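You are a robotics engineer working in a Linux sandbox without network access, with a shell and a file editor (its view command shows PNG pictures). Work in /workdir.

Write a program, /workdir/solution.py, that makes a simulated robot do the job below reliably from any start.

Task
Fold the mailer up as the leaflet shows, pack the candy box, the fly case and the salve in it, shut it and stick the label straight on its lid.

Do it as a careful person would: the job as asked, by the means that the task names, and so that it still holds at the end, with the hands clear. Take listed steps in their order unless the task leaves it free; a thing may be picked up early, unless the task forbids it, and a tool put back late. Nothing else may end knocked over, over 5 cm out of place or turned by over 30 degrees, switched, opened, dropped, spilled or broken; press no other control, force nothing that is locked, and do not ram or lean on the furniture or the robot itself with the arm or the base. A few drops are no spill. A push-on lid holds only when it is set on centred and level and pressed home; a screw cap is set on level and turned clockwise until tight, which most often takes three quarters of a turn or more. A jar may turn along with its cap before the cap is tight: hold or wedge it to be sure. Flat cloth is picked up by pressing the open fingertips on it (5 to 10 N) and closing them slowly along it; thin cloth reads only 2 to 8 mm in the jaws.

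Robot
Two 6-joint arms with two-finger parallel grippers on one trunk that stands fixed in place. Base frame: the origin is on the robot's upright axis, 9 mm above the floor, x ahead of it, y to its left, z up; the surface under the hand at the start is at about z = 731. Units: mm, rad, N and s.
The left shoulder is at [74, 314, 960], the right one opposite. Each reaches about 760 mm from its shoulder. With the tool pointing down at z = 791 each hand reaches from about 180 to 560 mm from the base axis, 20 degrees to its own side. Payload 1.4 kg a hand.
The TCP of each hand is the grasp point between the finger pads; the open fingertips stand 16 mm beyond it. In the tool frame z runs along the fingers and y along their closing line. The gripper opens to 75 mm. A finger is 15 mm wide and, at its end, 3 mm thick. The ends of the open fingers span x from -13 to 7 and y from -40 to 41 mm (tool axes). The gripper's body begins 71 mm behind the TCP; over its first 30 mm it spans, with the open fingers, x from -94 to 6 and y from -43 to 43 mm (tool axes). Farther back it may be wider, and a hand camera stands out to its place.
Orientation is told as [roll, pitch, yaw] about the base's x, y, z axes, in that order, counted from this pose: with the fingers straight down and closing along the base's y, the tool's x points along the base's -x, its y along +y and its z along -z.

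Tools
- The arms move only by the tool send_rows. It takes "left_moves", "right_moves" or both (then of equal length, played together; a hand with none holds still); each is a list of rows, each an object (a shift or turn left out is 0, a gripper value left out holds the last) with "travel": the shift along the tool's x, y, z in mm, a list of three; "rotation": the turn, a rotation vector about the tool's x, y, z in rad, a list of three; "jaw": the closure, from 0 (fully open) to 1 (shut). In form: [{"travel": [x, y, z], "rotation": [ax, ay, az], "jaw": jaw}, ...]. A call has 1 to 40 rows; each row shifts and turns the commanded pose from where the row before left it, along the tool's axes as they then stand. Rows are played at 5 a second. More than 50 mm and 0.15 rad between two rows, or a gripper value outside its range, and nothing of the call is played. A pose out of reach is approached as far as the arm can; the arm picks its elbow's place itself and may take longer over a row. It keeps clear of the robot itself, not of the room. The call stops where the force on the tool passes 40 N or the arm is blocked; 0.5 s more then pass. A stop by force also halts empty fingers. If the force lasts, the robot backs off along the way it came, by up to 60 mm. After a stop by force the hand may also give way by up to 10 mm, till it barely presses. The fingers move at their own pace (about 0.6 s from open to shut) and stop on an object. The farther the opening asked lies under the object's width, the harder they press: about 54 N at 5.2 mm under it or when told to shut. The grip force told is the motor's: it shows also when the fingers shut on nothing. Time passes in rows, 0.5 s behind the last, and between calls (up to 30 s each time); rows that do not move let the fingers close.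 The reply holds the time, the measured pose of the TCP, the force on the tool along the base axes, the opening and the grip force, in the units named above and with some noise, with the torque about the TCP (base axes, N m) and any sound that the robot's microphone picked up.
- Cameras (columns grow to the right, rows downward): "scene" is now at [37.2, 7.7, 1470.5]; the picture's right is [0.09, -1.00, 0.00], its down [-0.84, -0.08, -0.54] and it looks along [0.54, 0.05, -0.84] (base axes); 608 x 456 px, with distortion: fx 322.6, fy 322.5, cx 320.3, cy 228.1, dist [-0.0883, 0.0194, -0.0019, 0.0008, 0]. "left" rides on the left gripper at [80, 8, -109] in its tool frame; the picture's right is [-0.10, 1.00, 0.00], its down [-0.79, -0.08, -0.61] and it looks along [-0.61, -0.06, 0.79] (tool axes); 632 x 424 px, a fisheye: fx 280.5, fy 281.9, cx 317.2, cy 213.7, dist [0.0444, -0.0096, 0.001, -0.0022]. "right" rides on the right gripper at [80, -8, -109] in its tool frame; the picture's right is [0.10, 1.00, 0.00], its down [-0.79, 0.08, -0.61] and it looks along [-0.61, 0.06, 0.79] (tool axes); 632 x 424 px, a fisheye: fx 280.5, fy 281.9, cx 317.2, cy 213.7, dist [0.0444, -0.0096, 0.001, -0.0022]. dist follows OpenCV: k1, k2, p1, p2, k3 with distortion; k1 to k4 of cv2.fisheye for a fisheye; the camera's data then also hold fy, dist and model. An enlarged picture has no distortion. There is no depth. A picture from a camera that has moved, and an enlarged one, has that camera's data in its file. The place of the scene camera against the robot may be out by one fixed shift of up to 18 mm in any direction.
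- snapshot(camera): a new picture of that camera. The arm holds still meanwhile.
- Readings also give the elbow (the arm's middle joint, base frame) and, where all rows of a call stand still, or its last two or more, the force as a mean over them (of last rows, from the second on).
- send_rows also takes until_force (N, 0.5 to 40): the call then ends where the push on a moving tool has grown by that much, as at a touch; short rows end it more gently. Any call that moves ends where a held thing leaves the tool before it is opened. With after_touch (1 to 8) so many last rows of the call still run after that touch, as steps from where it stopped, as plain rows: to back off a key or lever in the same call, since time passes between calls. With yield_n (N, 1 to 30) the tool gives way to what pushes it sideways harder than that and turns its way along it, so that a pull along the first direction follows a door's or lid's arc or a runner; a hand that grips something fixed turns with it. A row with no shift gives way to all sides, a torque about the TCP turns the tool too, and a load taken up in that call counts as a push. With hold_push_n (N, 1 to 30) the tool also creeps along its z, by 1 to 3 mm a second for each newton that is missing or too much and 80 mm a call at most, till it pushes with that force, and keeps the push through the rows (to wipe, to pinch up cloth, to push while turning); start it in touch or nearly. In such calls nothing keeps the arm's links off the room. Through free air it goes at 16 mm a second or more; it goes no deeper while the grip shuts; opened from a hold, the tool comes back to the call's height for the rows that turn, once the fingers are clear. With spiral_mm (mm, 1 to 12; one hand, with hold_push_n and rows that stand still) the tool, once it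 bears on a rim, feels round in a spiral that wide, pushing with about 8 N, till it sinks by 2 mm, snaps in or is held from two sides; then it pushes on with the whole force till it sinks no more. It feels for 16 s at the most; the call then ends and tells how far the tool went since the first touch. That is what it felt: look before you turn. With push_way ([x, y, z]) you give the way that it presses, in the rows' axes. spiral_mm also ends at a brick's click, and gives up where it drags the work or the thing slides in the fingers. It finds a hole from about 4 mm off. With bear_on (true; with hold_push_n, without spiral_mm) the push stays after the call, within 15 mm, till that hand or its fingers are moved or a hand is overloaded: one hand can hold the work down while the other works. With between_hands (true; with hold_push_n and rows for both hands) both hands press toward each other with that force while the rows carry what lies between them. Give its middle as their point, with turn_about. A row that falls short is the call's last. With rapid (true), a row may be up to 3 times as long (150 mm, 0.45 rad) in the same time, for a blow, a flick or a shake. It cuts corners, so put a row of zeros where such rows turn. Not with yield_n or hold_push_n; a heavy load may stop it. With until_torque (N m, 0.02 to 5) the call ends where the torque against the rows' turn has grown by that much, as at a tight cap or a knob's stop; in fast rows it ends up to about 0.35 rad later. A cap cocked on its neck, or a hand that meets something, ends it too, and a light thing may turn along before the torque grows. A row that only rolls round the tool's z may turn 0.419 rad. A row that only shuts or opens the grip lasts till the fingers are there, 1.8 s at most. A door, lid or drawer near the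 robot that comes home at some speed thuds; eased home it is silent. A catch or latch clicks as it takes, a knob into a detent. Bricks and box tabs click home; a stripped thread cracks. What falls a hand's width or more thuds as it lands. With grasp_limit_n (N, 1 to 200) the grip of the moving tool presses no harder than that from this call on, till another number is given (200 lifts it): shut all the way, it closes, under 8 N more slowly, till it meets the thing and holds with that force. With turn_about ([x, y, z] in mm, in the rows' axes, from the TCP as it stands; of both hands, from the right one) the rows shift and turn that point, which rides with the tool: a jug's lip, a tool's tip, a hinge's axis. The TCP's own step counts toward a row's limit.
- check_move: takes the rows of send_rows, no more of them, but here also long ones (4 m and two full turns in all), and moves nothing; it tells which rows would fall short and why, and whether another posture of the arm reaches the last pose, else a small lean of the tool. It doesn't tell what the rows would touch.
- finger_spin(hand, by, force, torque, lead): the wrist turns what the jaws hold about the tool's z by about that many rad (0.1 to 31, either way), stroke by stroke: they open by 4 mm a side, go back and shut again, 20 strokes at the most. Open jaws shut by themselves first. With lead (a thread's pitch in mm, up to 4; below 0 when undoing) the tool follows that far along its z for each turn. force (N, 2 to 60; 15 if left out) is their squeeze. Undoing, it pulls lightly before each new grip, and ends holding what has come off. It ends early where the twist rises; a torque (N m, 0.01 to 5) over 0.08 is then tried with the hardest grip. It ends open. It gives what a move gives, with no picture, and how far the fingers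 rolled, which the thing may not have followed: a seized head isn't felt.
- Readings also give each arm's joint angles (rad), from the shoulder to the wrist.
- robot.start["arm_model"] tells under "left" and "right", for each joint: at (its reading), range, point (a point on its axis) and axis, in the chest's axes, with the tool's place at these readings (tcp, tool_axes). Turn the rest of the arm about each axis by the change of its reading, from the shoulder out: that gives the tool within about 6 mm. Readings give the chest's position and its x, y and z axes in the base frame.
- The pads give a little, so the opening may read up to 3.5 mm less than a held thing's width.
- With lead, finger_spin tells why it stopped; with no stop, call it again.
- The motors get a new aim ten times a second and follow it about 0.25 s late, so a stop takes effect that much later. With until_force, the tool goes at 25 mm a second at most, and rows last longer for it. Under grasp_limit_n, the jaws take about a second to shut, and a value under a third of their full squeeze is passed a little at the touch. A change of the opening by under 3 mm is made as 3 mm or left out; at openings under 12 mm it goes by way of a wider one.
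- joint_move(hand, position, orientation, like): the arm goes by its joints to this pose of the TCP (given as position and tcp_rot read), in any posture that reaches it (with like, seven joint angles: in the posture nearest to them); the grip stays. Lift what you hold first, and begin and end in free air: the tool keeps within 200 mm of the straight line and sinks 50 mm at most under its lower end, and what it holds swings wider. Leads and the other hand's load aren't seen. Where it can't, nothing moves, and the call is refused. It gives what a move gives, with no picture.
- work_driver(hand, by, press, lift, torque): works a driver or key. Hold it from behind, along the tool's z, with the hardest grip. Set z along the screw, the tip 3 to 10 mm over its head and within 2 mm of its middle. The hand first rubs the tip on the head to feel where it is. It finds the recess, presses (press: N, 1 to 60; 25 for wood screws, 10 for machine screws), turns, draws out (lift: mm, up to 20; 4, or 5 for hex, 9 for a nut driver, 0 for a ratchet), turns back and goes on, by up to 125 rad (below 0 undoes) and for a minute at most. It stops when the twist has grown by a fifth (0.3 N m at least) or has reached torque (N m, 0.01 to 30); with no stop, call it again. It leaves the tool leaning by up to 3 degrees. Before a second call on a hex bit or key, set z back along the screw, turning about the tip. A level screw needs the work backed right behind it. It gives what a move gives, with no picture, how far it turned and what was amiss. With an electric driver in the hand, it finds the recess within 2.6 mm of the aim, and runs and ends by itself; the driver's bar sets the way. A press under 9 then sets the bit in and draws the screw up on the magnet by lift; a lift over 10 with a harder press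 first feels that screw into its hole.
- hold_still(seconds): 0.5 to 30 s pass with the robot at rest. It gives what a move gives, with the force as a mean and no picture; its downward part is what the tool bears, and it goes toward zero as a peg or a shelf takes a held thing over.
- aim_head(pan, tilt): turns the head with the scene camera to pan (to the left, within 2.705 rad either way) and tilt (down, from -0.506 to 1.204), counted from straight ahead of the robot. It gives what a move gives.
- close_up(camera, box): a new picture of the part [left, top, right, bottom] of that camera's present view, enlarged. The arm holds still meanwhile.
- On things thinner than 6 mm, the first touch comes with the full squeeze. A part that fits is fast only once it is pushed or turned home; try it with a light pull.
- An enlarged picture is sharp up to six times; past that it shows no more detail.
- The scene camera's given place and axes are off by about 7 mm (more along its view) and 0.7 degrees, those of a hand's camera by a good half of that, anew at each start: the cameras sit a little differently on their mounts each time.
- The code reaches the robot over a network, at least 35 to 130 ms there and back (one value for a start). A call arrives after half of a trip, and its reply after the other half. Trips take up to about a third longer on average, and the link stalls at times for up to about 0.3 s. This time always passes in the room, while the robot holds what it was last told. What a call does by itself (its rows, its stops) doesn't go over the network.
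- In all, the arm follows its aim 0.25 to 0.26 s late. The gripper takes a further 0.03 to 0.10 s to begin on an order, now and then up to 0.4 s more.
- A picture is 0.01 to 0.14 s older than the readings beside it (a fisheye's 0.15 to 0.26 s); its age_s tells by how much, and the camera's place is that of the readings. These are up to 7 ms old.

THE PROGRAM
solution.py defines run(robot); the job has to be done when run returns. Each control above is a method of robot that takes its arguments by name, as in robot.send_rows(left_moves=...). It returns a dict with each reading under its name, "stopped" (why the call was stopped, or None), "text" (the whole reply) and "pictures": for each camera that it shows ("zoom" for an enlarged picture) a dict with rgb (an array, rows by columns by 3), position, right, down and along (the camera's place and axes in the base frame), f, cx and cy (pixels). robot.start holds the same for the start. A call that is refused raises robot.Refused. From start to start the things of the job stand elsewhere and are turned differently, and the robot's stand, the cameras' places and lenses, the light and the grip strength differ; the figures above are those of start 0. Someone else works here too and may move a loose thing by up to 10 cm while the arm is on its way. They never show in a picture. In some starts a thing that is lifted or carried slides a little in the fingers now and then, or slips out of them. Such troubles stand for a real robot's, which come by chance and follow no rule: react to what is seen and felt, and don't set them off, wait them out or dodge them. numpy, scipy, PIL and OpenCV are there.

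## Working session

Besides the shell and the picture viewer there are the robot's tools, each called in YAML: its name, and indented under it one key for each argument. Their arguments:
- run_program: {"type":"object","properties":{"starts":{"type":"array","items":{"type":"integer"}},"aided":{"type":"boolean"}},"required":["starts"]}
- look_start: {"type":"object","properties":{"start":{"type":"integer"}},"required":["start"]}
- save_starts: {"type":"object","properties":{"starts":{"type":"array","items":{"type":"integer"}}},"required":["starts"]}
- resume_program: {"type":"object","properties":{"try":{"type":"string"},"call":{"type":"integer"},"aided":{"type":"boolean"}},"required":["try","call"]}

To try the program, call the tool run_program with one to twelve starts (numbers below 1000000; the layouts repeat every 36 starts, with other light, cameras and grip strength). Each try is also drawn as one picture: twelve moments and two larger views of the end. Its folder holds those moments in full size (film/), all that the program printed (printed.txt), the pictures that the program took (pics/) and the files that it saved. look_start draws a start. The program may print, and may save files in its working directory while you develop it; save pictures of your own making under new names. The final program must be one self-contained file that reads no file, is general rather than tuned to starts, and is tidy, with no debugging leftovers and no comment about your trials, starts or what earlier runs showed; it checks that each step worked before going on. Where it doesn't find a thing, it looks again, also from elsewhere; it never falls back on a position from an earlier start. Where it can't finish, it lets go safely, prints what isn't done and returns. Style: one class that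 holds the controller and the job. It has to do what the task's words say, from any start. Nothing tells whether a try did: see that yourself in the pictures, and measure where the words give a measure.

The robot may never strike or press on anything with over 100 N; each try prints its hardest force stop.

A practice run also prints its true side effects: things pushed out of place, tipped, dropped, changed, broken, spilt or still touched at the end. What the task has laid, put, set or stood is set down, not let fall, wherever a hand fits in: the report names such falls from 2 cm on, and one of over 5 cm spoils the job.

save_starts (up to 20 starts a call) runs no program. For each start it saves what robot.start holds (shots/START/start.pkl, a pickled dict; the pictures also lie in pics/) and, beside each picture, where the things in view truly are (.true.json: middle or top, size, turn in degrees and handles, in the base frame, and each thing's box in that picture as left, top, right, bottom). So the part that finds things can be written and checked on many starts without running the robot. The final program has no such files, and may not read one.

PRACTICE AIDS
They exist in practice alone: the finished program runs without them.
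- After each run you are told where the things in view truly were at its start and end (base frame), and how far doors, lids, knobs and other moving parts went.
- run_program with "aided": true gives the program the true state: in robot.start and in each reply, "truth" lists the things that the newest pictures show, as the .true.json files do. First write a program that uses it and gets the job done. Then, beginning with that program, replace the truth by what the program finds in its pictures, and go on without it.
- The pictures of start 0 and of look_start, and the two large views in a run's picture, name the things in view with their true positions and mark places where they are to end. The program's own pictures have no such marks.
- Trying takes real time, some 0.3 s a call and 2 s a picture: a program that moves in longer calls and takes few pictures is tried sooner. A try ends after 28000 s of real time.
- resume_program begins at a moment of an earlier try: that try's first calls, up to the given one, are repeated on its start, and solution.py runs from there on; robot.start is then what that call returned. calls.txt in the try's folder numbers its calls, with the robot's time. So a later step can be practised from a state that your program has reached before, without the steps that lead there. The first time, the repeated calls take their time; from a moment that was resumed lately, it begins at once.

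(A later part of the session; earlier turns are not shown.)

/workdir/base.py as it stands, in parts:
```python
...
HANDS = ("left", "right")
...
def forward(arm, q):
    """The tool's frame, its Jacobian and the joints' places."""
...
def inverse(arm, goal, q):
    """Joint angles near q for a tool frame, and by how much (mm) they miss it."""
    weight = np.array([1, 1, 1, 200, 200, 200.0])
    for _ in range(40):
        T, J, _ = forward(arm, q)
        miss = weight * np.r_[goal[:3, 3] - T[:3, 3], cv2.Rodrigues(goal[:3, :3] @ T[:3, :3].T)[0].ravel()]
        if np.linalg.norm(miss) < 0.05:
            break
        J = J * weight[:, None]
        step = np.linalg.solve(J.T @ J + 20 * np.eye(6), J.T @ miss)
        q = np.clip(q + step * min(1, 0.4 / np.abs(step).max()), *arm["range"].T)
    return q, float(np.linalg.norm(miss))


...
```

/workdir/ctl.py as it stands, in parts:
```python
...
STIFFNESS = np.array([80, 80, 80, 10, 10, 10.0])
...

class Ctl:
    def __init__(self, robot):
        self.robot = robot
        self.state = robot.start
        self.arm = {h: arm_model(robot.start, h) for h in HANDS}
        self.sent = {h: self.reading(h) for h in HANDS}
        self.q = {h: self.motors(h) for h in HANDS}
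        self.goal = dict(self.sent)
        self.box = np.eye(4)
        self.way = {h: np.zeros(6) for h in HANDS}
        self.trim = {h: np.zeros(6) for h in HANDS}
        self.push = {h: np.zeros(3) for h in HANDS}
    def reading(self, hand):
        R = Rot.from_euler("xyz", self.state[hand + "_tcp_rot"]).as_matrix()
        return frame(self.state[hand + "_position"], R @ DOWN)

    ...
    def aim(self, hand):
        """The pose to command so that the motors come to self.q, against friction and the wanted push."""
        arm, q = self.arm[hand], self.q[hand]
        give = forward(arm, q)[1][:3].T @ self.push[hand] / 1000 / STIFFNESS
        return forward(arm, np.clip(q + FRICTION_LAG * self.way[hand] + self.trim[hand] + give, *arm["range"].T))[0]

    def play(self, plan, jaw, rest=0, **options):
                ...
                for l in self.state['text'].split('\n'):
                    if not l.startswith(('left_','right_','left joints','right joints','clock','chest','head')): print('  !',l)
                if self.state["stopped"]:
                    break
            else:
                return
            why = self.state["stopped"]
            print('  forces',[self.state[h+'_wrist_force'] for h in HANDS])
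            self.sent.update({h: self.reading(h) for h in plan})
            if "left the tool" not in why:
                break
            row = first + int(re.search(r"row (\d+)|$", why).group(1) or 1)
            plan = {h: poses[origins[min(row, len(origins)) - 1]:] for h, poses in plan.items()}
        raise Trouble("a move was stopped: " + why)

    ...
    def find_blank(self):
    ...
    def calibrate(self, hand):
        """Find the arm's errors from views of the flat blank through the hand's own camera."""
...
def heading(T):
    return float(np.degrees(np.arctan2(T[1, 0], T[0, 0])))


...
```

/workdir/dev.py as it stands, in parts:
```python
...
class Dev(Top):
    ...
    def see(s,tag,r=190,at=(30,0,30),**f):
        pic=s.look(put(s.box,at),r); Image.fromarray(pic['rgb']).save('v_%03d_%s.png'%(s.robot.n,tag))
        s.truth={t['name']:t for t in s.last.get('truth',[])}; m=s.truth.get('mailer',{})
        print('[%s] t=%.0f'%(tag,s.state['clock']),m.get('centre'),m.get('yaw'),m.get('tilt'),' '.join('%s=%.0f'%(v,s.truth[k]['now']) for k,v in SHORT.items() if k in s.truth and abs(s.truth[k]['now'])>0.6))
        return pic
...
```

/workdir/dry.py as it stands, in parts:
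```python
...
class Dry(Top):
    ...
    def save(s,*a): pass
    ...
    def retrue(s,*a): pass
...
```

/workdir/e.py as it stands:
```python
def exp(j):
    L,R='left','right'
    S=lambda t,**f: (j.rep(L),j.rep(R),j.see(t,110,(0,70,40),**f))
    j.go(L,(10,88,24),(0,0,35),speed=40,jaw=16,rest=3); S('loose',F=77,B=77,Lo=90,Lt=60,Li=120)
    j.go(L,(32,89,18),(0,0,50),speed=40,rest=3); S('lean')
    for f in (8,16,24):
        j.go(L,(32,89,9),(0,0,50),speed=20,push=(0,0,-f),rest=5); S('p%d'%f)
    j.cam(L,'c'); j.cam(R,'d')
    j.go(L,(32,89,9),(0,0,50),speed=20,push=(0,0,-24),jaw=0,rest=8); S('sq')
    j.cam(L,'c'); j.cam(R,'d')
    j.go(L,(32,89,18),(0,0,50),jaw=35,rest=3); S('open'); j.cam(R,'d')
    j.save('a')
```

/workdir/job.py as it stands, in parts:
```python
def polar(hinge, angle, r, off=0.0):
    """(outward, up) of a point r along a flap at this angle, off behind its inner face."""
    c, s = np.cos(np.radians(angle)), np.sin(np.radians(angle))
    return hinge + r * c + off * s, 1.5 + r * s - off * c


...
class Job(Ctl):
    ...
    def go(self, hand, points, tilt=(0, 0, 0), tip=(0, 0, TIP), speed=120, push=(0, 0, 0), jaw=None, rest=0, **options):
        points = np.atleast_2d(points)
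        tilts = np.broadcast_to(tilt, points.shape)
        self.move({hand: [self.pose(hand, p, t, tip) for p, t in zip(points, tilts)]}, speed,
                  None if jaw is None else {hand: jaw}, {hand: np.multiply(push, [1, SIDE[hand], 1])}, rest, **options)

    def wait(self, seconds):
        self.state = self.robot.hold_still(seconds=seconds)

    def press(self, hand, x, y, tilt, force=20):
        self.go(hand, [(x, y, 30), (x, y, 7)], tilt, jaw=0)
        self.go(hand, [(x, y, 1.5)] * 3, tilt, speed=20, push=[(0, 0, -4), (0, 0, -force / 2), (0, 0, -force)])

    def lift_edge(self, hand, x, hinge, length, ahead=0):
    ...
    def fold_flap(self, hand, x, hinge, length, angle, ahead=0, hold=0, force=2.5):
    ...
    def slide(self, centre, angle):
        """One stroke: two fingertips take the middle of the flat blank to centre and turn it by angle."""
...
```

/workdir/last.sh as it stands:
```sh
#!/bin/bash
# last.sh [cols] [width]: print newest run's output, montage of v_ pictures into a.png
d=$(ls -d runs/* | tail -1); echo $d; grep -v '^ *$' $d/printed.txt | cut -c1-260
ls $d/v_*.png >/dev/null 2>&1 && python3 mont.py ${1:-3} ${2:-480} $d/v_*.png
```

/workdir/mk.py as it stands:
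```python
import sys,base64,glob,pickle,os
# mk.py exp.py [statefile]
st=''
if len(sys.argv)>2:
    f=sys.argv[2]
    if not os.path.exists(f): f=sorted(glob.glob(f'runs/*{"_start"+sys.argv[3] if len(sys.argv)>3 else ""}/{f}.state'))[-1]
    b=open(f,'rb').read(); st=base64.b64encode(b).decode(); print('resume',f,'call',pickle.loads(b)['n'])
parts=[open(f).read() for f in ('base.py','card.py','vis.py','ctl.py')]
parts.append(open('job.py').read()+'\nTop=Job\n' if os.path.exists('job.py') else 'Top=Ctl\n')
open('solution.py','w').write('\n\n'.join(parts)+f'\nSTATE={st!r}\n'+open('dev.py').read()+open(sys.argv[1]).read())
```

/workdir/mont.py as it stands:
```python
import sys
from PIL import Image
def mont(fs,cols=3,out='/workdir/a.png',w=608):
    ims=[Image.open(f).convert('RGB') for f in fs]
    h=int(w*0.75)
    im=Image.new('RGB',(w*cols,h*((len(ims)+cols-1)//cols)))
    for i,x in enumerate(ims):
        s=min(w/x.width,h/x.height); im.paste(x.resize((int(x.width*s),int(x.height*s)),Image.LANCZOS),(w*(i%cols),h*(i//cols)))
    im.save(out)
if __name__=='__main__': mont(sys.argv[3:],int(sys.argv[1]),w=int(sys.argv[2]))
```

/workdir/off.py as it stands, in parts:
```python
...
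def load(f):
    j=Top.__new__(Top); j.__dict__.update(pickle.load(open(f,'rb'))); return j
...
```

resume_program:
  try: "034_start29"
  call: 251
  aided: true

```text
start 29: the program ran to its end; ended at 363 s after 20 calls; force stops 0; side effects: gift mailer is still touched; gift mailer left side is still touched; gift mailer left inner is still touched; picture: runs/037_start29/film.png
truly, at the start (base frame, mm): mailer middle [408.0, -18.0, 734.0], turned -73.0 degrees; candy box middle [336.0, 391.0, 741.0], turned 1.0 degrees; mailer inside top [412.0, -16.0, 735.0], turned -73.0 degrees; fly case middle [482.0, 298.0, 741.0], turned -116.0 degrees; salve middle [434.0, 437.0, 741.0], turned -89.0 degrees; label middle [574.0, -238.0, 807.0], turned -118.0 degrees; mailer left inner wall middle [354.0, 161.0, 734.0], turned to -0.0 degrees (shut 90.0, open 0.0); mailer left wall top middle [363.0, 131.0, 734.0], turned to -0.0 degrees (shut 90.0, open 0.0); mailer left outer wall middle [372.0, 100.0, 734.0], turned to -0.0 degrees (shut 90.0, open 0.0); mailer left front ear middle [300.0, 67.0, 734.0], turned to -0.0 degrees (shut 90.0, open 0.0); mailer left back ear middle [451.0, 113.0, 734.0], turned to 0.0 degrees (shut 90.0, open 0.0); mailer left lid wing middle [531.0, 128.0, 734.0], turned to 0.0 degrees (shut 90.0, open 0.0); mailer right front ear middle [365.0, -148.0, 734.0], turned to -0.0 degrees (shut 90.0, open 0.0); mailer right inner wall middle [462.0, -196.0, 734.0], turned to -0.0 degrees (shut 90.0, open 0.0); mailer right wall top middle [453.0, -166.0, 734.0], turned to -0.0 degrees (shut 90.0, open 0.0); mailer front wall middle [331.0, -41.0, 734.0], turned to 0.0 degrees (shut 90.0, open 0.0)
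truly, at the end (base frame, mm): mailer middle [442.0, 16.0, 735.0], turned -88.0 degrees; mailer inside top [446.0, 17.0, 737.0], turned -88.0 degrees; fly case middle [482.0, 298.0, 741.0], turned -116.0 degrees; salve middle [434.0, 437.0, 741.0], turned -89.0 degrees; label middle [574.0, -238.0, 807.0], turned -118.0 degrees; mailer left outer wall middle [439.0, 110.0, 766.0], turned to 89.3 degrees (shut 90.0, open 0.0); mailer left inner wall middle [440.0, 92.0, 775.0], turned to 110.7 degrees (shut 90.0, open 0.0); mailer left front ear middle [402.0, 105.0, 769.0], turned to 89.2 degrees (shut 90.0, open 0.0); mailer front wall middle [383.0, 14.0, 763.0], turned to 74.3 degrees (shut 90.0, open 0.0); mailer right outer wall middle [446.0, -106.0, 734.0], turned to 0.9 degrees (shut 90.0, open 0.0); mailer back wall middle [499.0, 18.0, 764.0], turned to 78.9 degrees (shut 90.0, open 0.0); mailer right front ear middle [384.0, -98.0, 759.0], turned to -7.1 degrees (shut 90.0, open 0.0); mailer right back ear middle [506.0, -94.0, 760.0], turned to -9.8 degrees (shut 90.0, open 0.0); mailer right wall top middle [447.0, -138.0, 734.0], turned to 0.0 degrees (shut 90.0, open 0.0); mailer left lid wing middle [512.0, 120.0, 843.0], turned to 0.1 degrees (shut 90.0, open 0.0); mailer lid middle [515.0, 17.0, 841.0], turned to -0.2 degrees (shut 90.0, open 0.0)
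truly, parts that move: mailer left inner wall turns from 90 (shut) to 0 (open) degrees: -0 at the start, -0 to 123.6 on the way, 110.7 at the end; mailer left wall top turns from 90 (shut) to 0 (open) degrees: -0 at the start, -0 to 51.2 on the way, 51.2 at the end; mailer left outer wall turns from 90 (shut) to 0 (open) degrees: -0 at the start, -0 to 90.5 on the way, 89.3 at the end; mailer left front ear turns from 90 (shut) to 0 (open) degrees: -0 at the start, -0 to 89.9 on the way, 89.2 at the end; mailer left back ear turns from 90 (shut) to 0 (open) degrees: 0 at the start, 0 to 90 on the way, 89.3 at the end; mailer left lid wing turns from 90 (shut) to 0 (open) degrees: 0 at the start, 0 to 0.1 on the way, 0.1 at the end; mailer right front ear turns from 90 (shut) to 0 (open) degrees: -0 at the start, -7.1 to -0 on the way, -7.1 at the end; mailer right inner wall turns from 90 (shut) to 0 (open) degrees: -0 at the start, -0 to -0 on the way, -0 at the end
```

```bash
cd /workdir && ./last.sh; d=$(ls -d runs/*|tail -1); python3 mont.py 3 620 $d/v_*_[cd].png $d/v_*open.png
```

```text
runs/037_start29
  ! stopped in row 4 (left hand): the held thing left the tool; the commanded pose is now the measured one
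  forces [[-1.0, 0.3, 0.6], [0.2, 0.8, 0.9]]
    left tip [ 9.1 85.6 27.2] goal [10. 88. 24.] F [ 1.9 -0.6 -0.6] w 15.1 dq [ -1.   2.  -8.  15. -15.   5.]
    right tip [ 16.4 -29.6   8.4] goal [ 15.  -33.    1.5] F [-0.3  0.5  0.7] w 0.0 dq [  -1. -143.  -89. -247.  -18.   28.]
[loose] t=348 [425.0, 2.0, 734.0] -87.0 0 F=78 B=78 Lfe=90 Lbe=90 Lo=90 Lt=48 Li=122 Rfe=-7 Rbe=-10
    left tip [34.1 85.2 22. ] goal [32. 89. 18.] F [1.  0.  2.7] w 15.1 dq [ -1. -19.  -8.  -6. -11.   2.]
    right tip [ 18.9 -32.7   8.7] goal [ 15.  -33.    1.5] F [ 0.8 -0.1  0.9] w 0.0 dq [  -1. -143.  -88. -248.  -19.   28.]
[lean] t=350 [445.0, 2.0, 734.0] -88.0 0 F=78 B=78 Lfe=90 Lbe=90 Lo=90 Lt=50 Li=121 Rfe=-7 Rbe=-10
    left tip [35.2 87.1 14.5] goal [32. 89.  9.] F [-0.6  1.9 13.2] w 15.1 dq [ -1. -62. -33. -96.  38.   1.]
    right tip [ 16.8 -30.3   8.5] goal [ 15.  -33.    1.5] F [0.  0.2 1. ] w 0.0 dq [  -1. -143.  -88. -247.  -20.   28.]
[p8] t=352 [444.0, 5.0, 734.0] -88.0 0 F=78 B=78 Lfe=90 Lbe=90 Lo=90 Lt=51 Li=122 Rfe=-7 Rbe=-10
    left tip [36.3 81.  19. ] goal [32. 89.  9.] F [ 1.3 -1.6 22.8] w 15.1 dq [  -1. -100.  -58. -219.   68.    0.]
    right tip [ 16.  -29.7   8.2] goal [ 15.  -33.    1.5] F [-0.9  0.1  1.2] w 0.0 dq [  -1. -143.  -88. -247.  -20.   28.]
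[p16] t=354 [443.0, 5.0, 734.0] -88.0 0 F=78 B=78 Lfe=90 Lbe=90 Lo=90 Lt=51 Li=122 Rfe=-7 Rbe=-10
    left tip [34.4 82.1 13.4] goal [32. 89.  9.] F [ 1.7 -1.4 26.7] w 15.1 dq [  -2. -134.  -85. -309.   97.    1.]
    right tip [ 18.4 -32.4   8.7] goal [ 15.  -33.    1.5] F [ 0.1 -0.3  1.7] w 0.0 dq [  -1. -143.  -88. -247.  -20.   28.]
[p24] t=357 [443.0, 4.0, 734.0] -88.0 0 F=79 B=79 Lfe=90 Lbe=90 Lo=90 Lt=51 Li=122 Rfe=-7 Rbe=-10
    left tip [35.6 87.2 13.4] goal [32. 89.  9.] F [-0.1  1.3 31. ] w 8.3 dq [  -6. -138.  -79. -297.   94.   -9.]
    right tip [ 15.8 -29.7   8.1] goal [ 15.  -33.    1.5] F [-1.1  0.3  0.9] w 0.0 dq [  -1. -143.  -88. -247.  -20.   28.]
[sq] t=360 [444.0, 4.0, 734.0] -88.0 0 F=79 B=79 Lfe=90 Lbe=90 Lo=90 Li=124 Rfe=-7 Rbe=-10
    left tip [22.5 90.6 12.7] goal [32. 89. 18.] F [-2.5  1.  -1.5] w 35.6 dq [  5.  11.  30.  -6. -13.   4.]
    right tip [ 18.6 -32.6   8.5] goal [ 15.  -33.    1.5] F [ 1.2 -1.   0.5] w 0.0 dq [  -1. -143.  -88. -248.  -25.   28.]
[open] t=363 [442.0, 16.0, 735.0] -88.0 1 F=74 B=79 Lfe=89 Lbe=89 Lo=89 Li=111 Rfe=-7 Rbe=-10 Ro=1
SAVED a call 271
```

View /workdir/a.png

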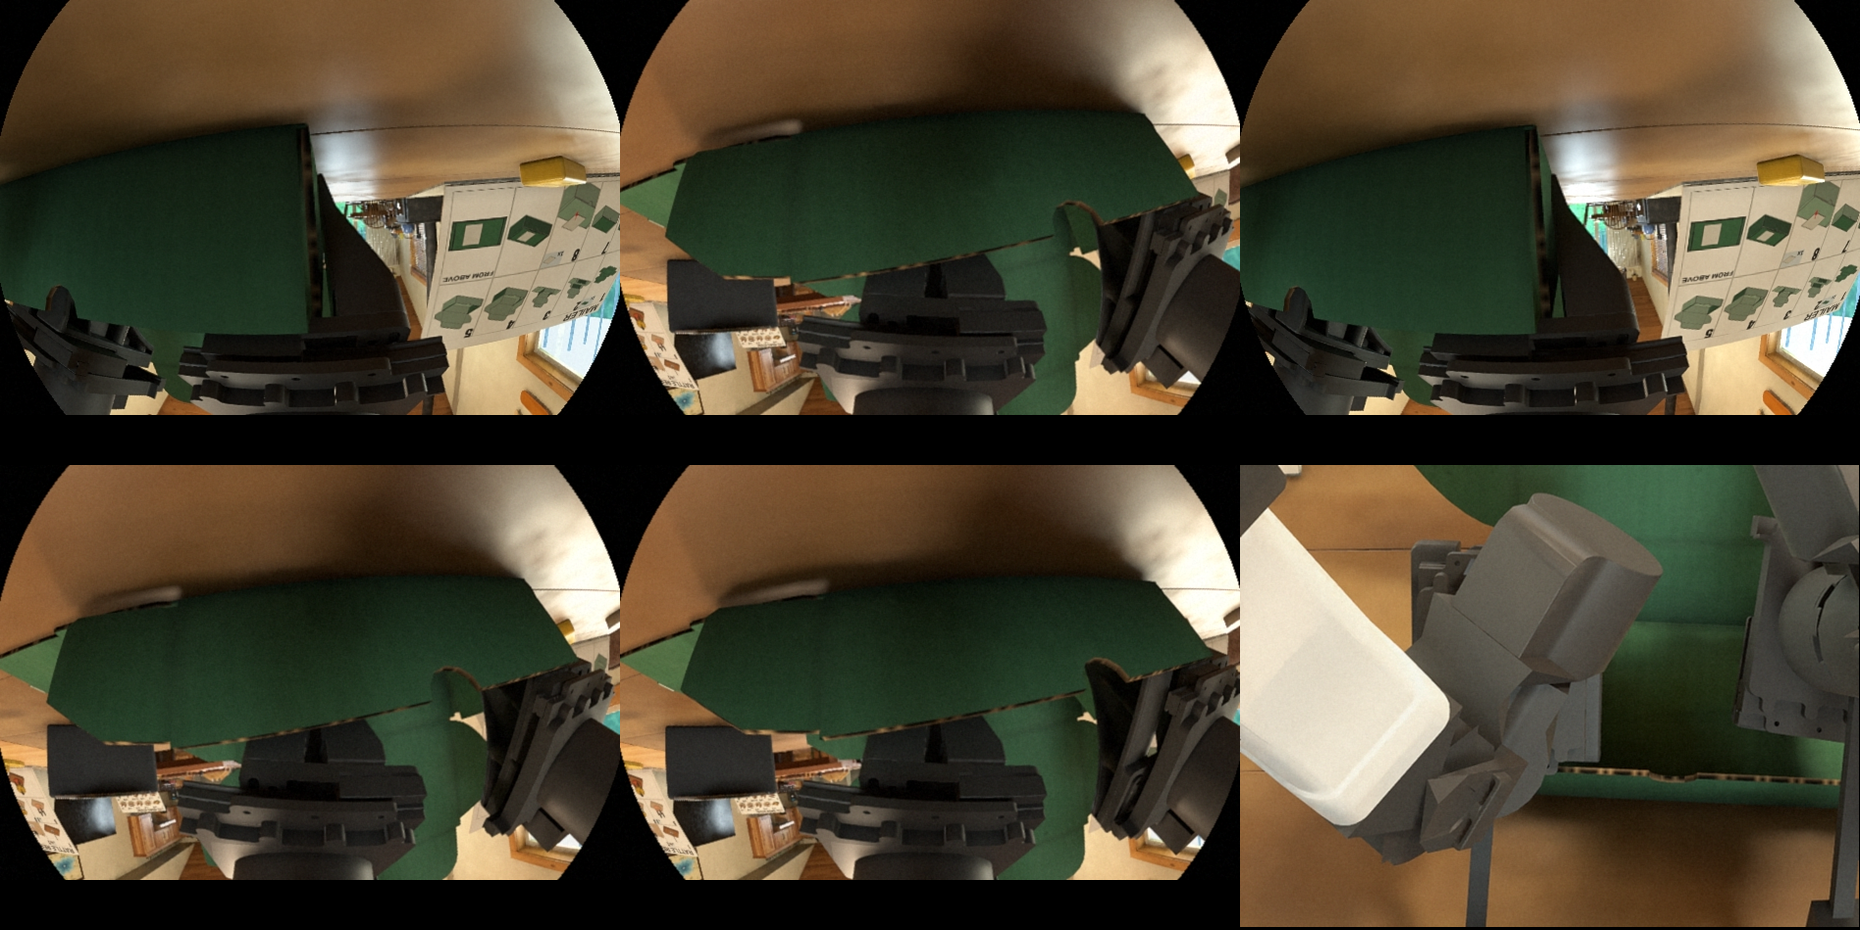

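```bash
cd /workdir && python3 - <<'EOF'
s=open('ctl.py').read()
s=s.replace("""            self.sent.update({h: self.reading(h) for h in plan})
""","""            plan = {h: plan.get(h, [self.sent[h]] * (origins[-1] + 1)) for h in HANDS}
            self.sent = {h: self.reading(h) for h in HANDS}
""")
s=s.replace("""        give = forward(arm, q)[1][:3].T @ self.push[hand] / 1000 / STIFFNESS
""","""        T, J, _ = forward(arm, q)
        give = J.T @ np.r_[self.push[hand], np.cross(T[:3, :3] @ self.contact[hand], self.push[hand])] / 1000 / STIFFNESS
""")
s=s.replace("""class Ctl:
""","""class Ctl:
    contact = {h: np.zeros(3) for h in HANDS}

""")
open('ctl.py','w').write(s)
EOF
sed -i 's/    for f in (8,16,24):/    j.contact[L]=np.array([6,0,-71.])\n    for f in (8,16,24):/; s/(32,89,9)/(34,89,11)/; s/(32,89,18)/(34,89,18)/' e.py; python3 mk.py e.py runs/034_start29/c.state
```

```text
resume runs/034_start29/c.state call 251
```

resume_program:
  try: "034_start29"
  call: 251
  aided: true

```text
start 29: the program ran to its end; ended at 359 s after 15 calls; force stops 1, the hardest at 47 N; side effects: gift mailer is still touched; gift mailer left side is still touched; gift mailer left inner is still touched; gift mailer left roll is still touched; picture: runs/038_start29/film.png
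truly, at the start (base frame, mm): mailer middle [408.0, -18.0, 734.0], turned -73.0 degrees; candy box middle [336.0, 391.0, 741.0], turned 1.0 degrees; mailer inside top [412.0, -16.0, 735.0], turned -73.0 degrees; fly case middle [482.0, 298.0, 741.0], turned -116.0 degrees; salve middle [434.0, 437.0, 741.0], turned -89.0 degrees; label middle [574.0, -238.0, 807.0], turned -118.0 degrees; mailer left inner wall middle [354.0, 161.0, 734.0], turned to -0.0 degrees (shut 90.0, open 0.0); mailer left wall top middle [363.0, 131.0, 734.0], turned to -0.0 degrees (shut 90.0, open 0.0); mailer left outer wall middle [372.0, 100.0, 734.0], turned to -0.0 degrees (shut 90.0, open 0.0); mailer left front ear middle [300.0, 67.0, 734.0], turned to -0.0 degrees (shut 90.0, open 0.0); mailer left back ear middle [451.0, 113.0, 734.0], turned to 0.0 degrees (shut 90.0, open 0.0); mailer left lid wing middle [531.0, 128.0, 734.0], turned to 0.0 degrees (shut 90.0, open 0.0); mailer right front ear middle [365.0, -148.0, 734.0], turned to -0.0 degrees (shut 90.0, open 0.0); mailer right inner wall middle [462.0, -196.0, 734.0], turned to -0.0 degrees (shut 90.0, open 0.0); mailer right wall top middle [453.0, -166.0, 734.0], turned to -0.0 degrees (shut 90.0, open 0.0); mailer front wall middle [331.0, -41.0, 734.0], turned to 0.0 degrees (shut 90.0, open 0.0)
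truly, at the end (base frame, mm): mailer middle [427.0, 1.0, 735.0], turned -88.0 degrees; candy box middle [336.0, 391.0, 741.0], turned 1.0 degrees; mailer inside top [431.0, 1.0, 736.0], turned -88.0 degrees; fly case middle [482.0, 298.0, 741.0], turned -116.0 degrees; salve middle [434.0, 437.0, 741.0], turned -89.0 degrees; label middle [574.0, -238.0, 807.0], turned -118.0 degrees; mailer left outer wall middle [424.0, 94.0, 764.0], turned to 90.4 degrees (shut 90.0, open 0.0); mailer left inner wall middle [424.0, 87.0, 768.0], turned to 120.4 degrees (shut 90.0, open 0.0); mailer left back ear middle [458.0, 91.0, 767.0], turned to 89.9 degrees (shut 90.0, open 0.0); mailer left wall top middle [423.0, 90.0, 795.0], turned to 59.2 degrees (shut 90.0, open 0.0); mailer left front ear middle [389.0, 89.0, 766.0], turned to 89.9 degrees (shut 90.0, open 0.0); mailer back wall middle [483.0, 2.0, 764.0], turned to 79.6 degrees (shut 90.0, open 0.0); mailer front wall middle [370.0, -1.0, 762.0], turned to 79.6 degrees (shut 90.0, open 0.0); mailer right outer wall middle [430.0, -122.0, 734.0], turned to 0.4 degrees (shut 90.0, open 0.0); mailer right back ear middle [490.0, -110.0, 761.0], turned to -9.8 degrees (shut 90.0, open 0.0); mailer left lid wing middle [495.0, 105.0, 842.0], turned to 0.1 degrees (shut 90.0, open 0.0)
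truly, parts that move: mailer left inner wall turns from 90 (shut) to 0 (open) degrees: -0 at the start, -0 to 121.9 on the way, 120.4 at the end; mailer left wall top turns from 90 (shut) to 0 (open) degrees: -0 at the start, -0 to 59.2 on the way, 59.2 at the end; mailer left outer wall turns from 90 (shut) to 0 (open) degrees: -0 at the start, -0 to 90.4 on the way, 90.4 at the end; mailer left front ear turns from 90 (shut) to 0 (open) degrees: -0 at the start, -0 to 89.9 on the way, 89.9 at the end; mailer left back ear turns from 90 (shut) to 0 (open) degrees: 0 at the start, 0 to 89.9 on the way, 89.9 at the end; mailer left lid wing turns from 90 (shut) to 0 (open) degrees: 0 at the start, 0 to 0.1 on the way, 0.1 at the end; mailer right front ear turns from 90 (shut) to 0 (open) degrees: -0 at the start, -7.1 to -0 on the way, -7.1 at the end; mailer right inner wall turns from 90 (shut) to 0 (open) degrees: -0 at the start, -0 to -0 on the way, -0 at the end
```

```bash
cd /workdir && ./last.sh; d=$(ls -d runs/*|tail -1); python3 mont.py 3 520 $d/v_*_c.png $d/v_*open.png
```

```text
runs/038_start29
  ! stopped in row 4 (left hand): the held thing left the tool; the commanded pose is now the measured one
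  forces [[-1.0, 0.3, 0.6], [0.2, 0.8, 0.9]]
    left tip [ 6.1 85.8 26.2] goal [10. 88. 24.] F [ 0.9 -0.7 -0.3] w 15.1 dq [  2.   2.  -6.  23. -16.  10.]
    right tip [ 17.  -25.6   8. ] goal [ 15.  -33.    1.5] F [-0.7  1.4 25.9] w 0.0 dq [   1. -120.  -74. -241.  -26.   29.]
[loose] t=348 [422.0, 2.0, 734.0] -87.0 0 F=78 B=78 Lfe=90 Lbe=90 Lo=90 Lt=48 Li=121 Rfe=-7 Rbe=-10
    left tip [20.9 87.5 16.3] goal [34. 89. 18.] F [-5.3  0.6  8.1] w 15.8 dq [ 13. -34.   2.  62. -19.  18.]
    right tip [ 17.9 -26.5   7.9] goal [ 15.  -33.    1.5] F [ 0.4  0.9 24.4] w 0.0 dq [   1. -120.  -73. -244.  -22.   29.]
[lean] t=350 [423.0, 2.0, 734.0] -88.0 0 F=78 B=78 Lfe=90 Lbe=90 Lo=90 Lt=49 Li=122 Rfe=-7 Rbe=-10
    left tip [24.7 83.1 20.4] goal [34. 89. 11.] F [-7.7  0.6 23.4] w 15.1 dq [ 13. -91. -18.   3.  14.  18.]
    right tip [ 19.  -27.2   7.9] goal [ 15.  -33.    1.5] F [ 1.6  1.3 23.4] w 0.0 dq [   1. -119.  -74. -245.  -21.   29.]
[p8] t=353 [423.0, 2.0, 734.0] -88.0 0 F=79 B=78 Lfe=90 Lbe=90 Lo=90 Lt=51 Li=121 Rfe=-7 Rbe=-10
    left tip [26.6 80.3 21.9] goal [34. 89. 11.] F [-8.4 -1.1 28.3] w 14.8 dq [  14. -118.  -46.  -90.   28.   20.]
    right tip [ 20.5 -29.3   8. ] goal [ 15.  -33.    1.5] F [ 2.1  0.6 23.6] w 0.0 dq [   1. -119.  -74. -245.  -21.   29.]
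[p16] t=355 [424.0, 2.0, 734.0] -88.0 0 F=79 B=79 Lfe=90 Lbe=90 Lo=90 Lt=54 Li=119 Rfe=-7 Rbe=-10
    left tip [24.5 82.7 18.7] goal [34. 89. 11.] F [-8.9  0.3 36.8] w 14.8 dq [  15. -154.  -60. -153.   43.   19.]
    right tip [ 18.4 -26.5   7.8] goal [ 15.  -33.    1.5] F [ 1.1  1.3 23.4] w 0.0 dq [   1. -119.  -74. -245.  -21.   29.]
[p24] t=357 [424.0, 2.0, 734.0] -88.0 0 F=79 B=79 Lfe=90 Lbe=90 Lo=90 Lt=57 Li=116 Rfe=-7 Rbe=-10
  ! stops so far: 1, the hardest at 47 N
  ! stopped in row 2 (left hand): the force on the tool passed its limit at 47 N (the readings are from after the stop); the commanded pose is now the measured one
  forces [[-0.5, 0.9, 2.9], [0.2, -1.2, 2.4]]
Traceback (most recent call last):
  File "solution.py", line 703, in run
    try: exp(j)
         ~~~^^^
  File "solution.py", line 721, in exp
    j.go(L,(34,89,11),(0,0,50),speed=20,push=(0,0,-24),jaw=0,rest=8); S('sq')
    ~~~~^^^^^^^^^^^^^^^^^^^^^^^^^^^^^^^^^^^^^^^^^^^^^^^^^^^^^^^^^^^^
  File "solution.py", line 578, in go
    self.move({hand: [self.pose(hand, p, t, tip) for p, t in zip(points, tilts)]}, speed,
    ~~~~~~~~~^^^^^^^^^^^^^^^^^^^^^^^^^^^^^^^^^^^^^^^^^^^^^^^^^^^^^^^^^^^^^^^^^^^^^^^^^^^^
  File "solution.py", line 385, in move
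    self.play(plan, jaw, rest, **options)
    ~~~~~~~~~^^^^^^^^^^^^^^^^^^^^^^^^^^^^
  File "solution.py", line 427, in play
    raise Trouble("a move was stopped: " + why)
<run_path>.Trouble: a move was stopped: stopped in row 2 (left hand): the force on the tool passed its limit at 47 N (the readings are from after the stop); the commanded pose is now the measured one
Traceback (most recent call last):
  File "solution.py", line 703, in run
    try: exp(j)
         ~~~^^^
  File "solution.py", line 721, in exp
    j.go(L,(34,89,11),(0,0,50),speed=20,push=(0,0,-24),jaw=0,rest=8); S('sq')
    ~~~~^^^^^^^^^^^^^^^^^^^^^^^^^^^^^^^^^^^^^^^^^^^^^^^^^^^^^^^^^^^^
  File "solution.py", line 578, in go
    self.move({hand: [self.pose(hand, p, t, tip) for p, t in zip(points, tilts)]}, speed,
    ~~~~~~~~~^^^^^^^^^^^^^^^^^^^^^^^^^^^^^^^^^^^^^^^^^^^^^^^^^^^^^^^^^^^^^^^^^^^^^^^^^^^^
  File "solution.py", line 385, in move
    self.play(plan, jaw, rest, **options)
    ~~~~~~~~~^^^^^^^^^^^^^^^^^^^^^^^^^^^^
  File "solution.py", line 427, in play
    raise Trouble("a move was stopped: " + why)
<run_path>.Trouble: a move was stopped: stopped in row 2 (left hand): the force on the tool passed its limit at 47 N (the readings are from after the stop); the commanded pose is now the measured one
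[err] t=359 [427.0, 1.0, 735.0] -88.0 1 F=80 B=80 Lfe=90 Lbe=90 Lo=90 Lt=59 Li=120 Rbe=-10Traceback (most recent call last):
  File "/workdir/mont.py", line 10, in <module>
    if __name__=='__main__': mont(sys.argv[3:],int(sys.argv[1]),w=int(sys.argv[2]))
                             ~~~~^^^^^^^^^^^^^^^^^^^^^^^^^^^^^^^^^^^^^^^^^^^^^^^^^^
  File "/workdir/mont.py", line 4, in mont
    ims=[Image.open(f).convert('RGB') for f in fs]
         ~~~~~~~~~~^^^
    fp = builtins.open(filename, "rb")
FileNotFoundError: [Errno 2] No such file or directory: 'runs/038_start29/v_*open.png'
```

View /workdir/a.png

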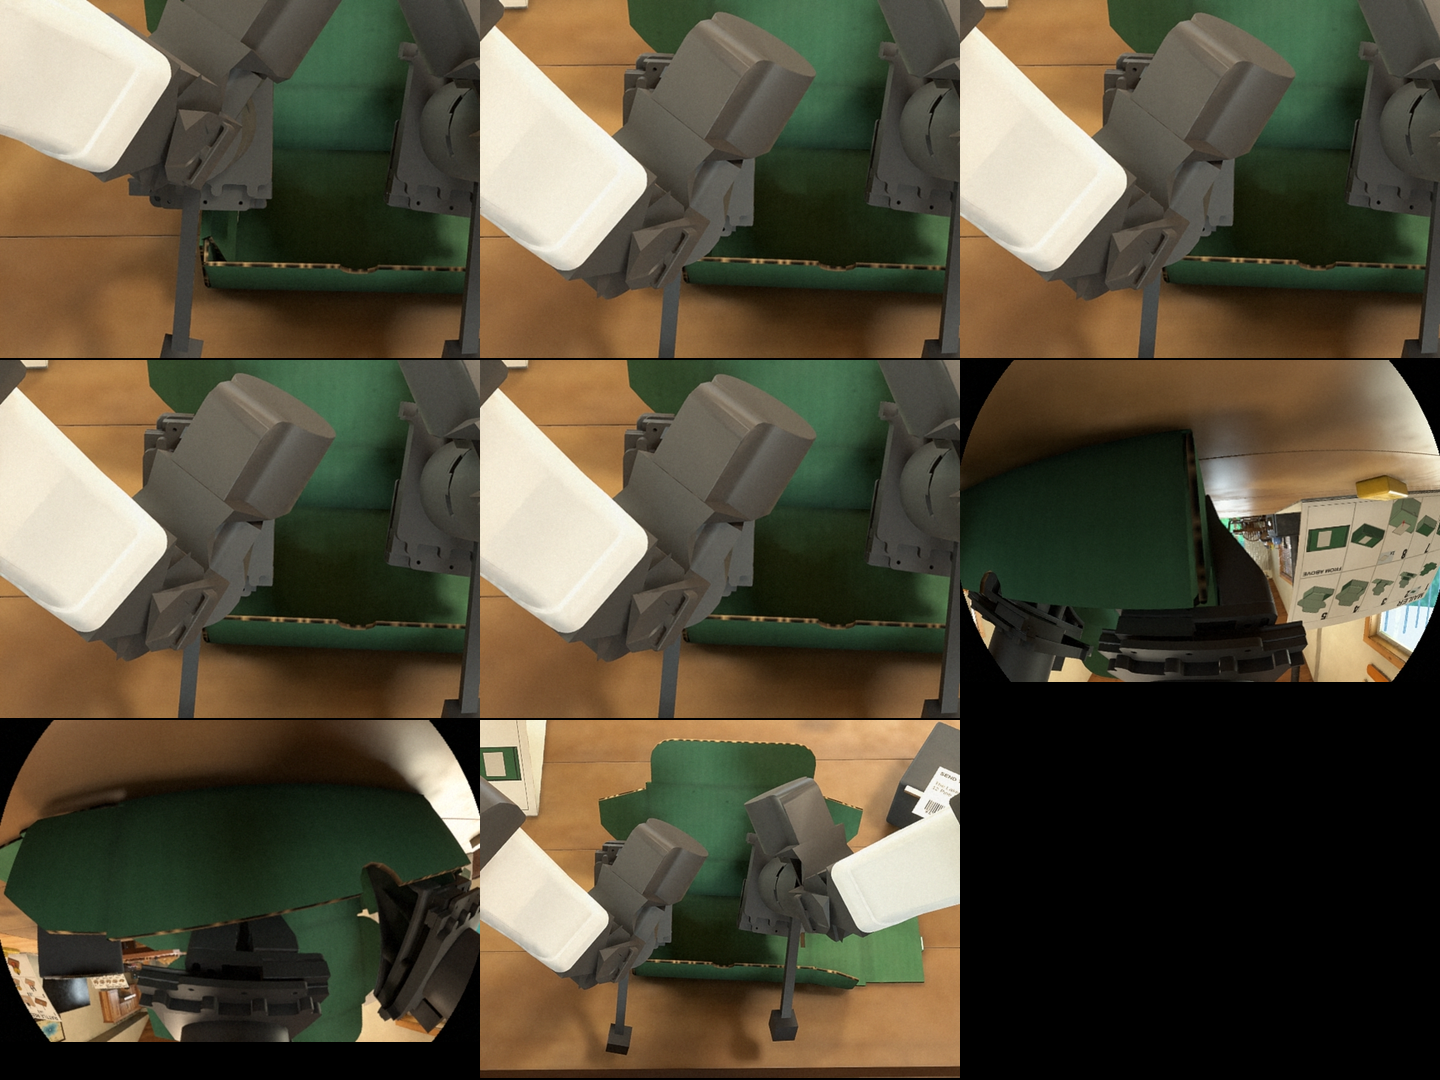

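```bash
cd /workdir; cat top.py; cat summ.py; nproc; python3 - <<'EOF'
import json,glob
names={}
for s in range(36):
    for f in glob.glob(f'shots/{s}/pics/*.true.json'):
        d=json.load(open(f))
        for t in (d if isinstance(d,list) else d['things']):
            if not t['name'].startswith('mailer '): names.setdefault(t['name'],set()).add(s)
print({k:len(v) for k,v in names.items()})
EOF
```

```text
exec(open('base.py').read()); exec(open('vis.py').read())
import pickle,json
from PIL import Image
ims=[]
for s in range(36):
    st=pickle.load(open(f'shots/{s}/start.pkl','rb')); pic=st['pictures']['scene']
    m=json.load(open(f'shots/{s}/pics/000_scene.true.json'))['things'][0]
    x,y=np.meshgrid(np.arange(900,50,-5.),np.arange(750,-650,-5.),indexing='ij')
    o=sample(pic['rgb'],project(pic,put(inv(camera_frame(pic)),np.dstack([x,y,0*x+m['foot_top_z'][0]])))).copy()
    for X in range(100,900,100): cv2.line(o,(147,(900-X)//5),(153,(900-X)//5),(255,255,0))
    cv2.putText(o,str(s),(3,15),0,.6,(255,255,255),2); ims.append(o)
Image.fromarray(np.vstack([np.hstack(ims[i:i+6]) for i in range(0,36,6)])).save('a.png')
import json,glob,pickle
for s in range(36):
    T={}
    for c in ['scene','left','right']:
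        for t in json.load(open(f'shots/{s}/pics/000_{c}.true.json'))['things']: T[t['name']]=t
    st=pickle.load(open(f'shots/{s}/start.pkl','rb'))
    print(s, 'L',st['left_position'],'R',st['right_position'], st['head pan, tilt'])
    for n,t in T.items():
        if 'size' in t and 'centre' in t: print('    ',n,t['centre'],t['size'],t['yaw'],t['foot_top_z'])
2
{'mailer': 36, 'candy box': 36, 'fly case': 36, 'salve': 36, 'label': 36, 'label feeder': 14}
```

```bash
cd /workdir && python3 top.py && python3 - <<'EOF'
import json,glob
for s in range(36):
    T={}
    for f in glob.glob(f'shots/{s}/pics/*.true.json'):
        for t in json.load(open(f))['things']: T[t['name']]=t
    f=lambda n:'%4d %4d %4d'%(*T[n]['centre'][:2],(T[n]['yaw']+270)%360-180)
    print('%2d'%s,'M',f('mailer'),'| lab',f('label'),'| c',f('candy box'),'| f',f('fly case'),'| s',f('salve')[:9])
EOF
```

```text
 0 M  456   27    2 | lab  427 -286   22 | c  550  343   38 | f  601  231  102 | s  554  446
 1 M  334  -14    8 | lab  383 -327   23 | c  303  291 -151 | f  405  400  138 | s  405  266
 2 M  307   38   -3 | lab  338 -286   24 | c  430  409   28 | f  444  262  -81 | s  282  352
 3 M  372   61   -8 | lab  517 -245    7 | c  373  482  111 | f  251  395   16 | s  270  281
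 4 M  414   31  -12 | lab  468 -217  -32 | c  530  332 -142 | f  339  345  -48 | s  320  243
 5 M  421    7  172 | lab  475 -306   31 | c  473  353  -92 | f  376  476 -111 | s  400  273
 6 M  468 -123   -8 | lab  567 -363  -42 | c  623  238   -1 | f  500  245   15 | s  618  113
 7 M  339  132   -4 | lab  607 -137   25 | c  433  466   28 | f  376  590  -54 | s  272  436
 8 M  342  111  -23 | lab  431 -227  -31 | c  226  449  -87 | f  357  449  113 | s  232  308
 9 M  466  -45    4 | lab  478 -323  -30 | c  498  421  147 | f  532  279  -95 | s  419  302
10 M  273   -8   -9 | lab  474 -291   22 | c  415  274  -55 | f  414  445  109 | s  239  427
11 M  480 -120    7 | lab  627 -377   41 | c  409  145  -17 | f  465  305 -165 | s  382  256
12 M  359 -144  122 | lab  237 -380    0 | c  579  344 -169 | f  452  378  165 | s  391  224
13 M  385   66   29 | lab  622 -206   37 | c  485  464  -22 | f  376  481   56 | s  328  358
14 M  369   -6   23 | lab  549 -284  -11 | c  472  299 -176 | f  440  457   91 | s  303  353
15 M  463   20  -18 | lab  585 -271   -3 | c  434  415 -101 | f  387  235  -97 | s  477  297
16 M  433 -141   21 | lab  438 -424    0 | c  424  178 -152 | f  552  206  144 | s  535  342
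17 M  477 -100   -3 | lab  469 -368  -35 | c  456  235   10 | f  526  382   58 | s  362  114
18 M  539  -32 -133 | lab  260 -344    0 | c  462  242 -163 | f  342  308  174 | s  438  392
19 M  394 -104  -31 | lab  467 -404  -36 | c  559  244  -18 | f  441  296 -161 | s  482  156
20 M  445  122  -99 | lab  371 -239   13 | c  382  320 -113 | f  289  389    6 | s  212  439
21 M  489  -39    6 | lab  658 -233  -26 | c  390  359 -170 | f  488  316  149 | s  400  233
22 M  411   75 -156 | lab  275 -318   11 | c  479  310  178 | f  453  425   68 | s  304  334
23 M  459  -22   18 | lab  599 -354   51 | c  525  254  109 | f  348  304 -177 | s  494  386
24 M  486 -141 -148 | lab  425 -437   12 | c  474  316  -93 | f  572  164   25 | s  572  287
25 M  448   85  -27 | lab  534 -305    3 | c  541  368   30 | f  396  387 -171 | s  386  269
26 M  377  163   -3 | lab  434 -160   27 | c  338  628 -179 | f  291  487  -12 | s  197  473
27 M  401 -152  -26 | lab  490 -433   12 | c  559  110  162 | f  350   54  -45 | s  420  158
28 M  503   26  117 | lab  399 -206  -30 | c  338  345   -8 | f  410  492  134 | s  227  289
29 M  408  -18   17 | lab  574 -238  -28 | c  336  391   91 | f  482  298  -26 | s  434  437
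30 M  360  -78    6 | lab  524 -293   29 | c  474  203  101 | f  490  342   52 | s  271  348
31 M  351 -152  -10 | lab  405 -332  -37 | c  496  157  -39 | f  498  289 -140 | s  376  140
32 M  426  133  -51 | lab  483 -214  -22 | c  563  441  -40 | f  404  411 -153 | s  510  342
33 M  339    0   24 | lab  551 -189  -22 | c  213  401 -136 | f  383  340  174 | s  301  304
34 M  419   33   23 | lab  593 -174   14 | c  538  513   79 | f  507  399  -78 | s  486  297
35 M  383   83  -31 | lab  484 -276   16 | c  484  330   59 | f  344  369  -95 | s  464  450
```

View /workdir/a.png

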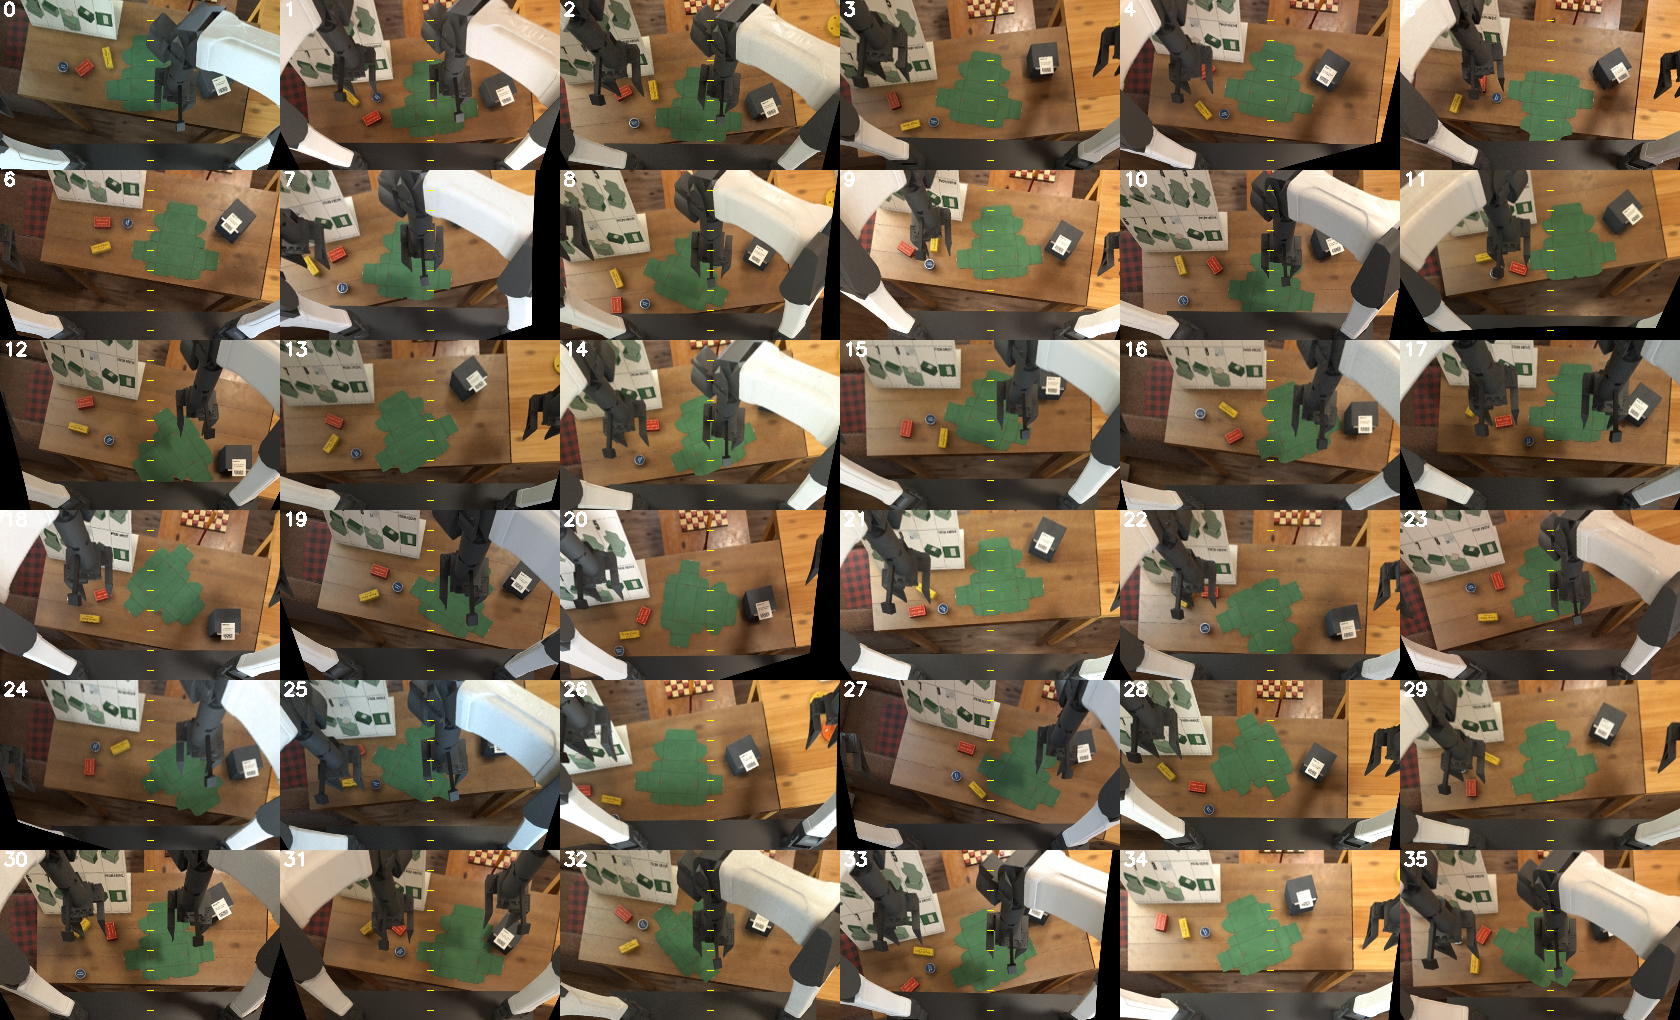

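```bash
cd /workdir && cat > e.py <<'EOF'
def exp(j):
    L,R='left','right'
    j.find_blank(); j.retrue()
    for h in HANDS: j.calibrate(h)
    j.save('cal')
    if abs(heading(j.box))>10:
        j.slide(np.array([440+38.6,j.box[1,3]+15]),-heading(j.box)); print(j.box[:3,3],heading(j.box)); j.see('slid')
    j.save('a')
    j.press(R,0,0,(60,40,5))
    j.go(L,(0,220,120))
    j.lift_edge(L,-25,151.3,62.2); j.see('rel')
    j.fold_flap(L,-25,151.3,62.2,130,hold=2); j.see('fold'); j.wait(20); j.see('held')
    j.go(L,[(-25,*polar(151.3,a,49,3)) for a in (115,100,85,70,55)]+[(-25,195,100)],tip=(0,-3,16)); j.see('rel')
    j.save('b')
EOF
python3 mk.py e.py
```

```text
(no output)
```

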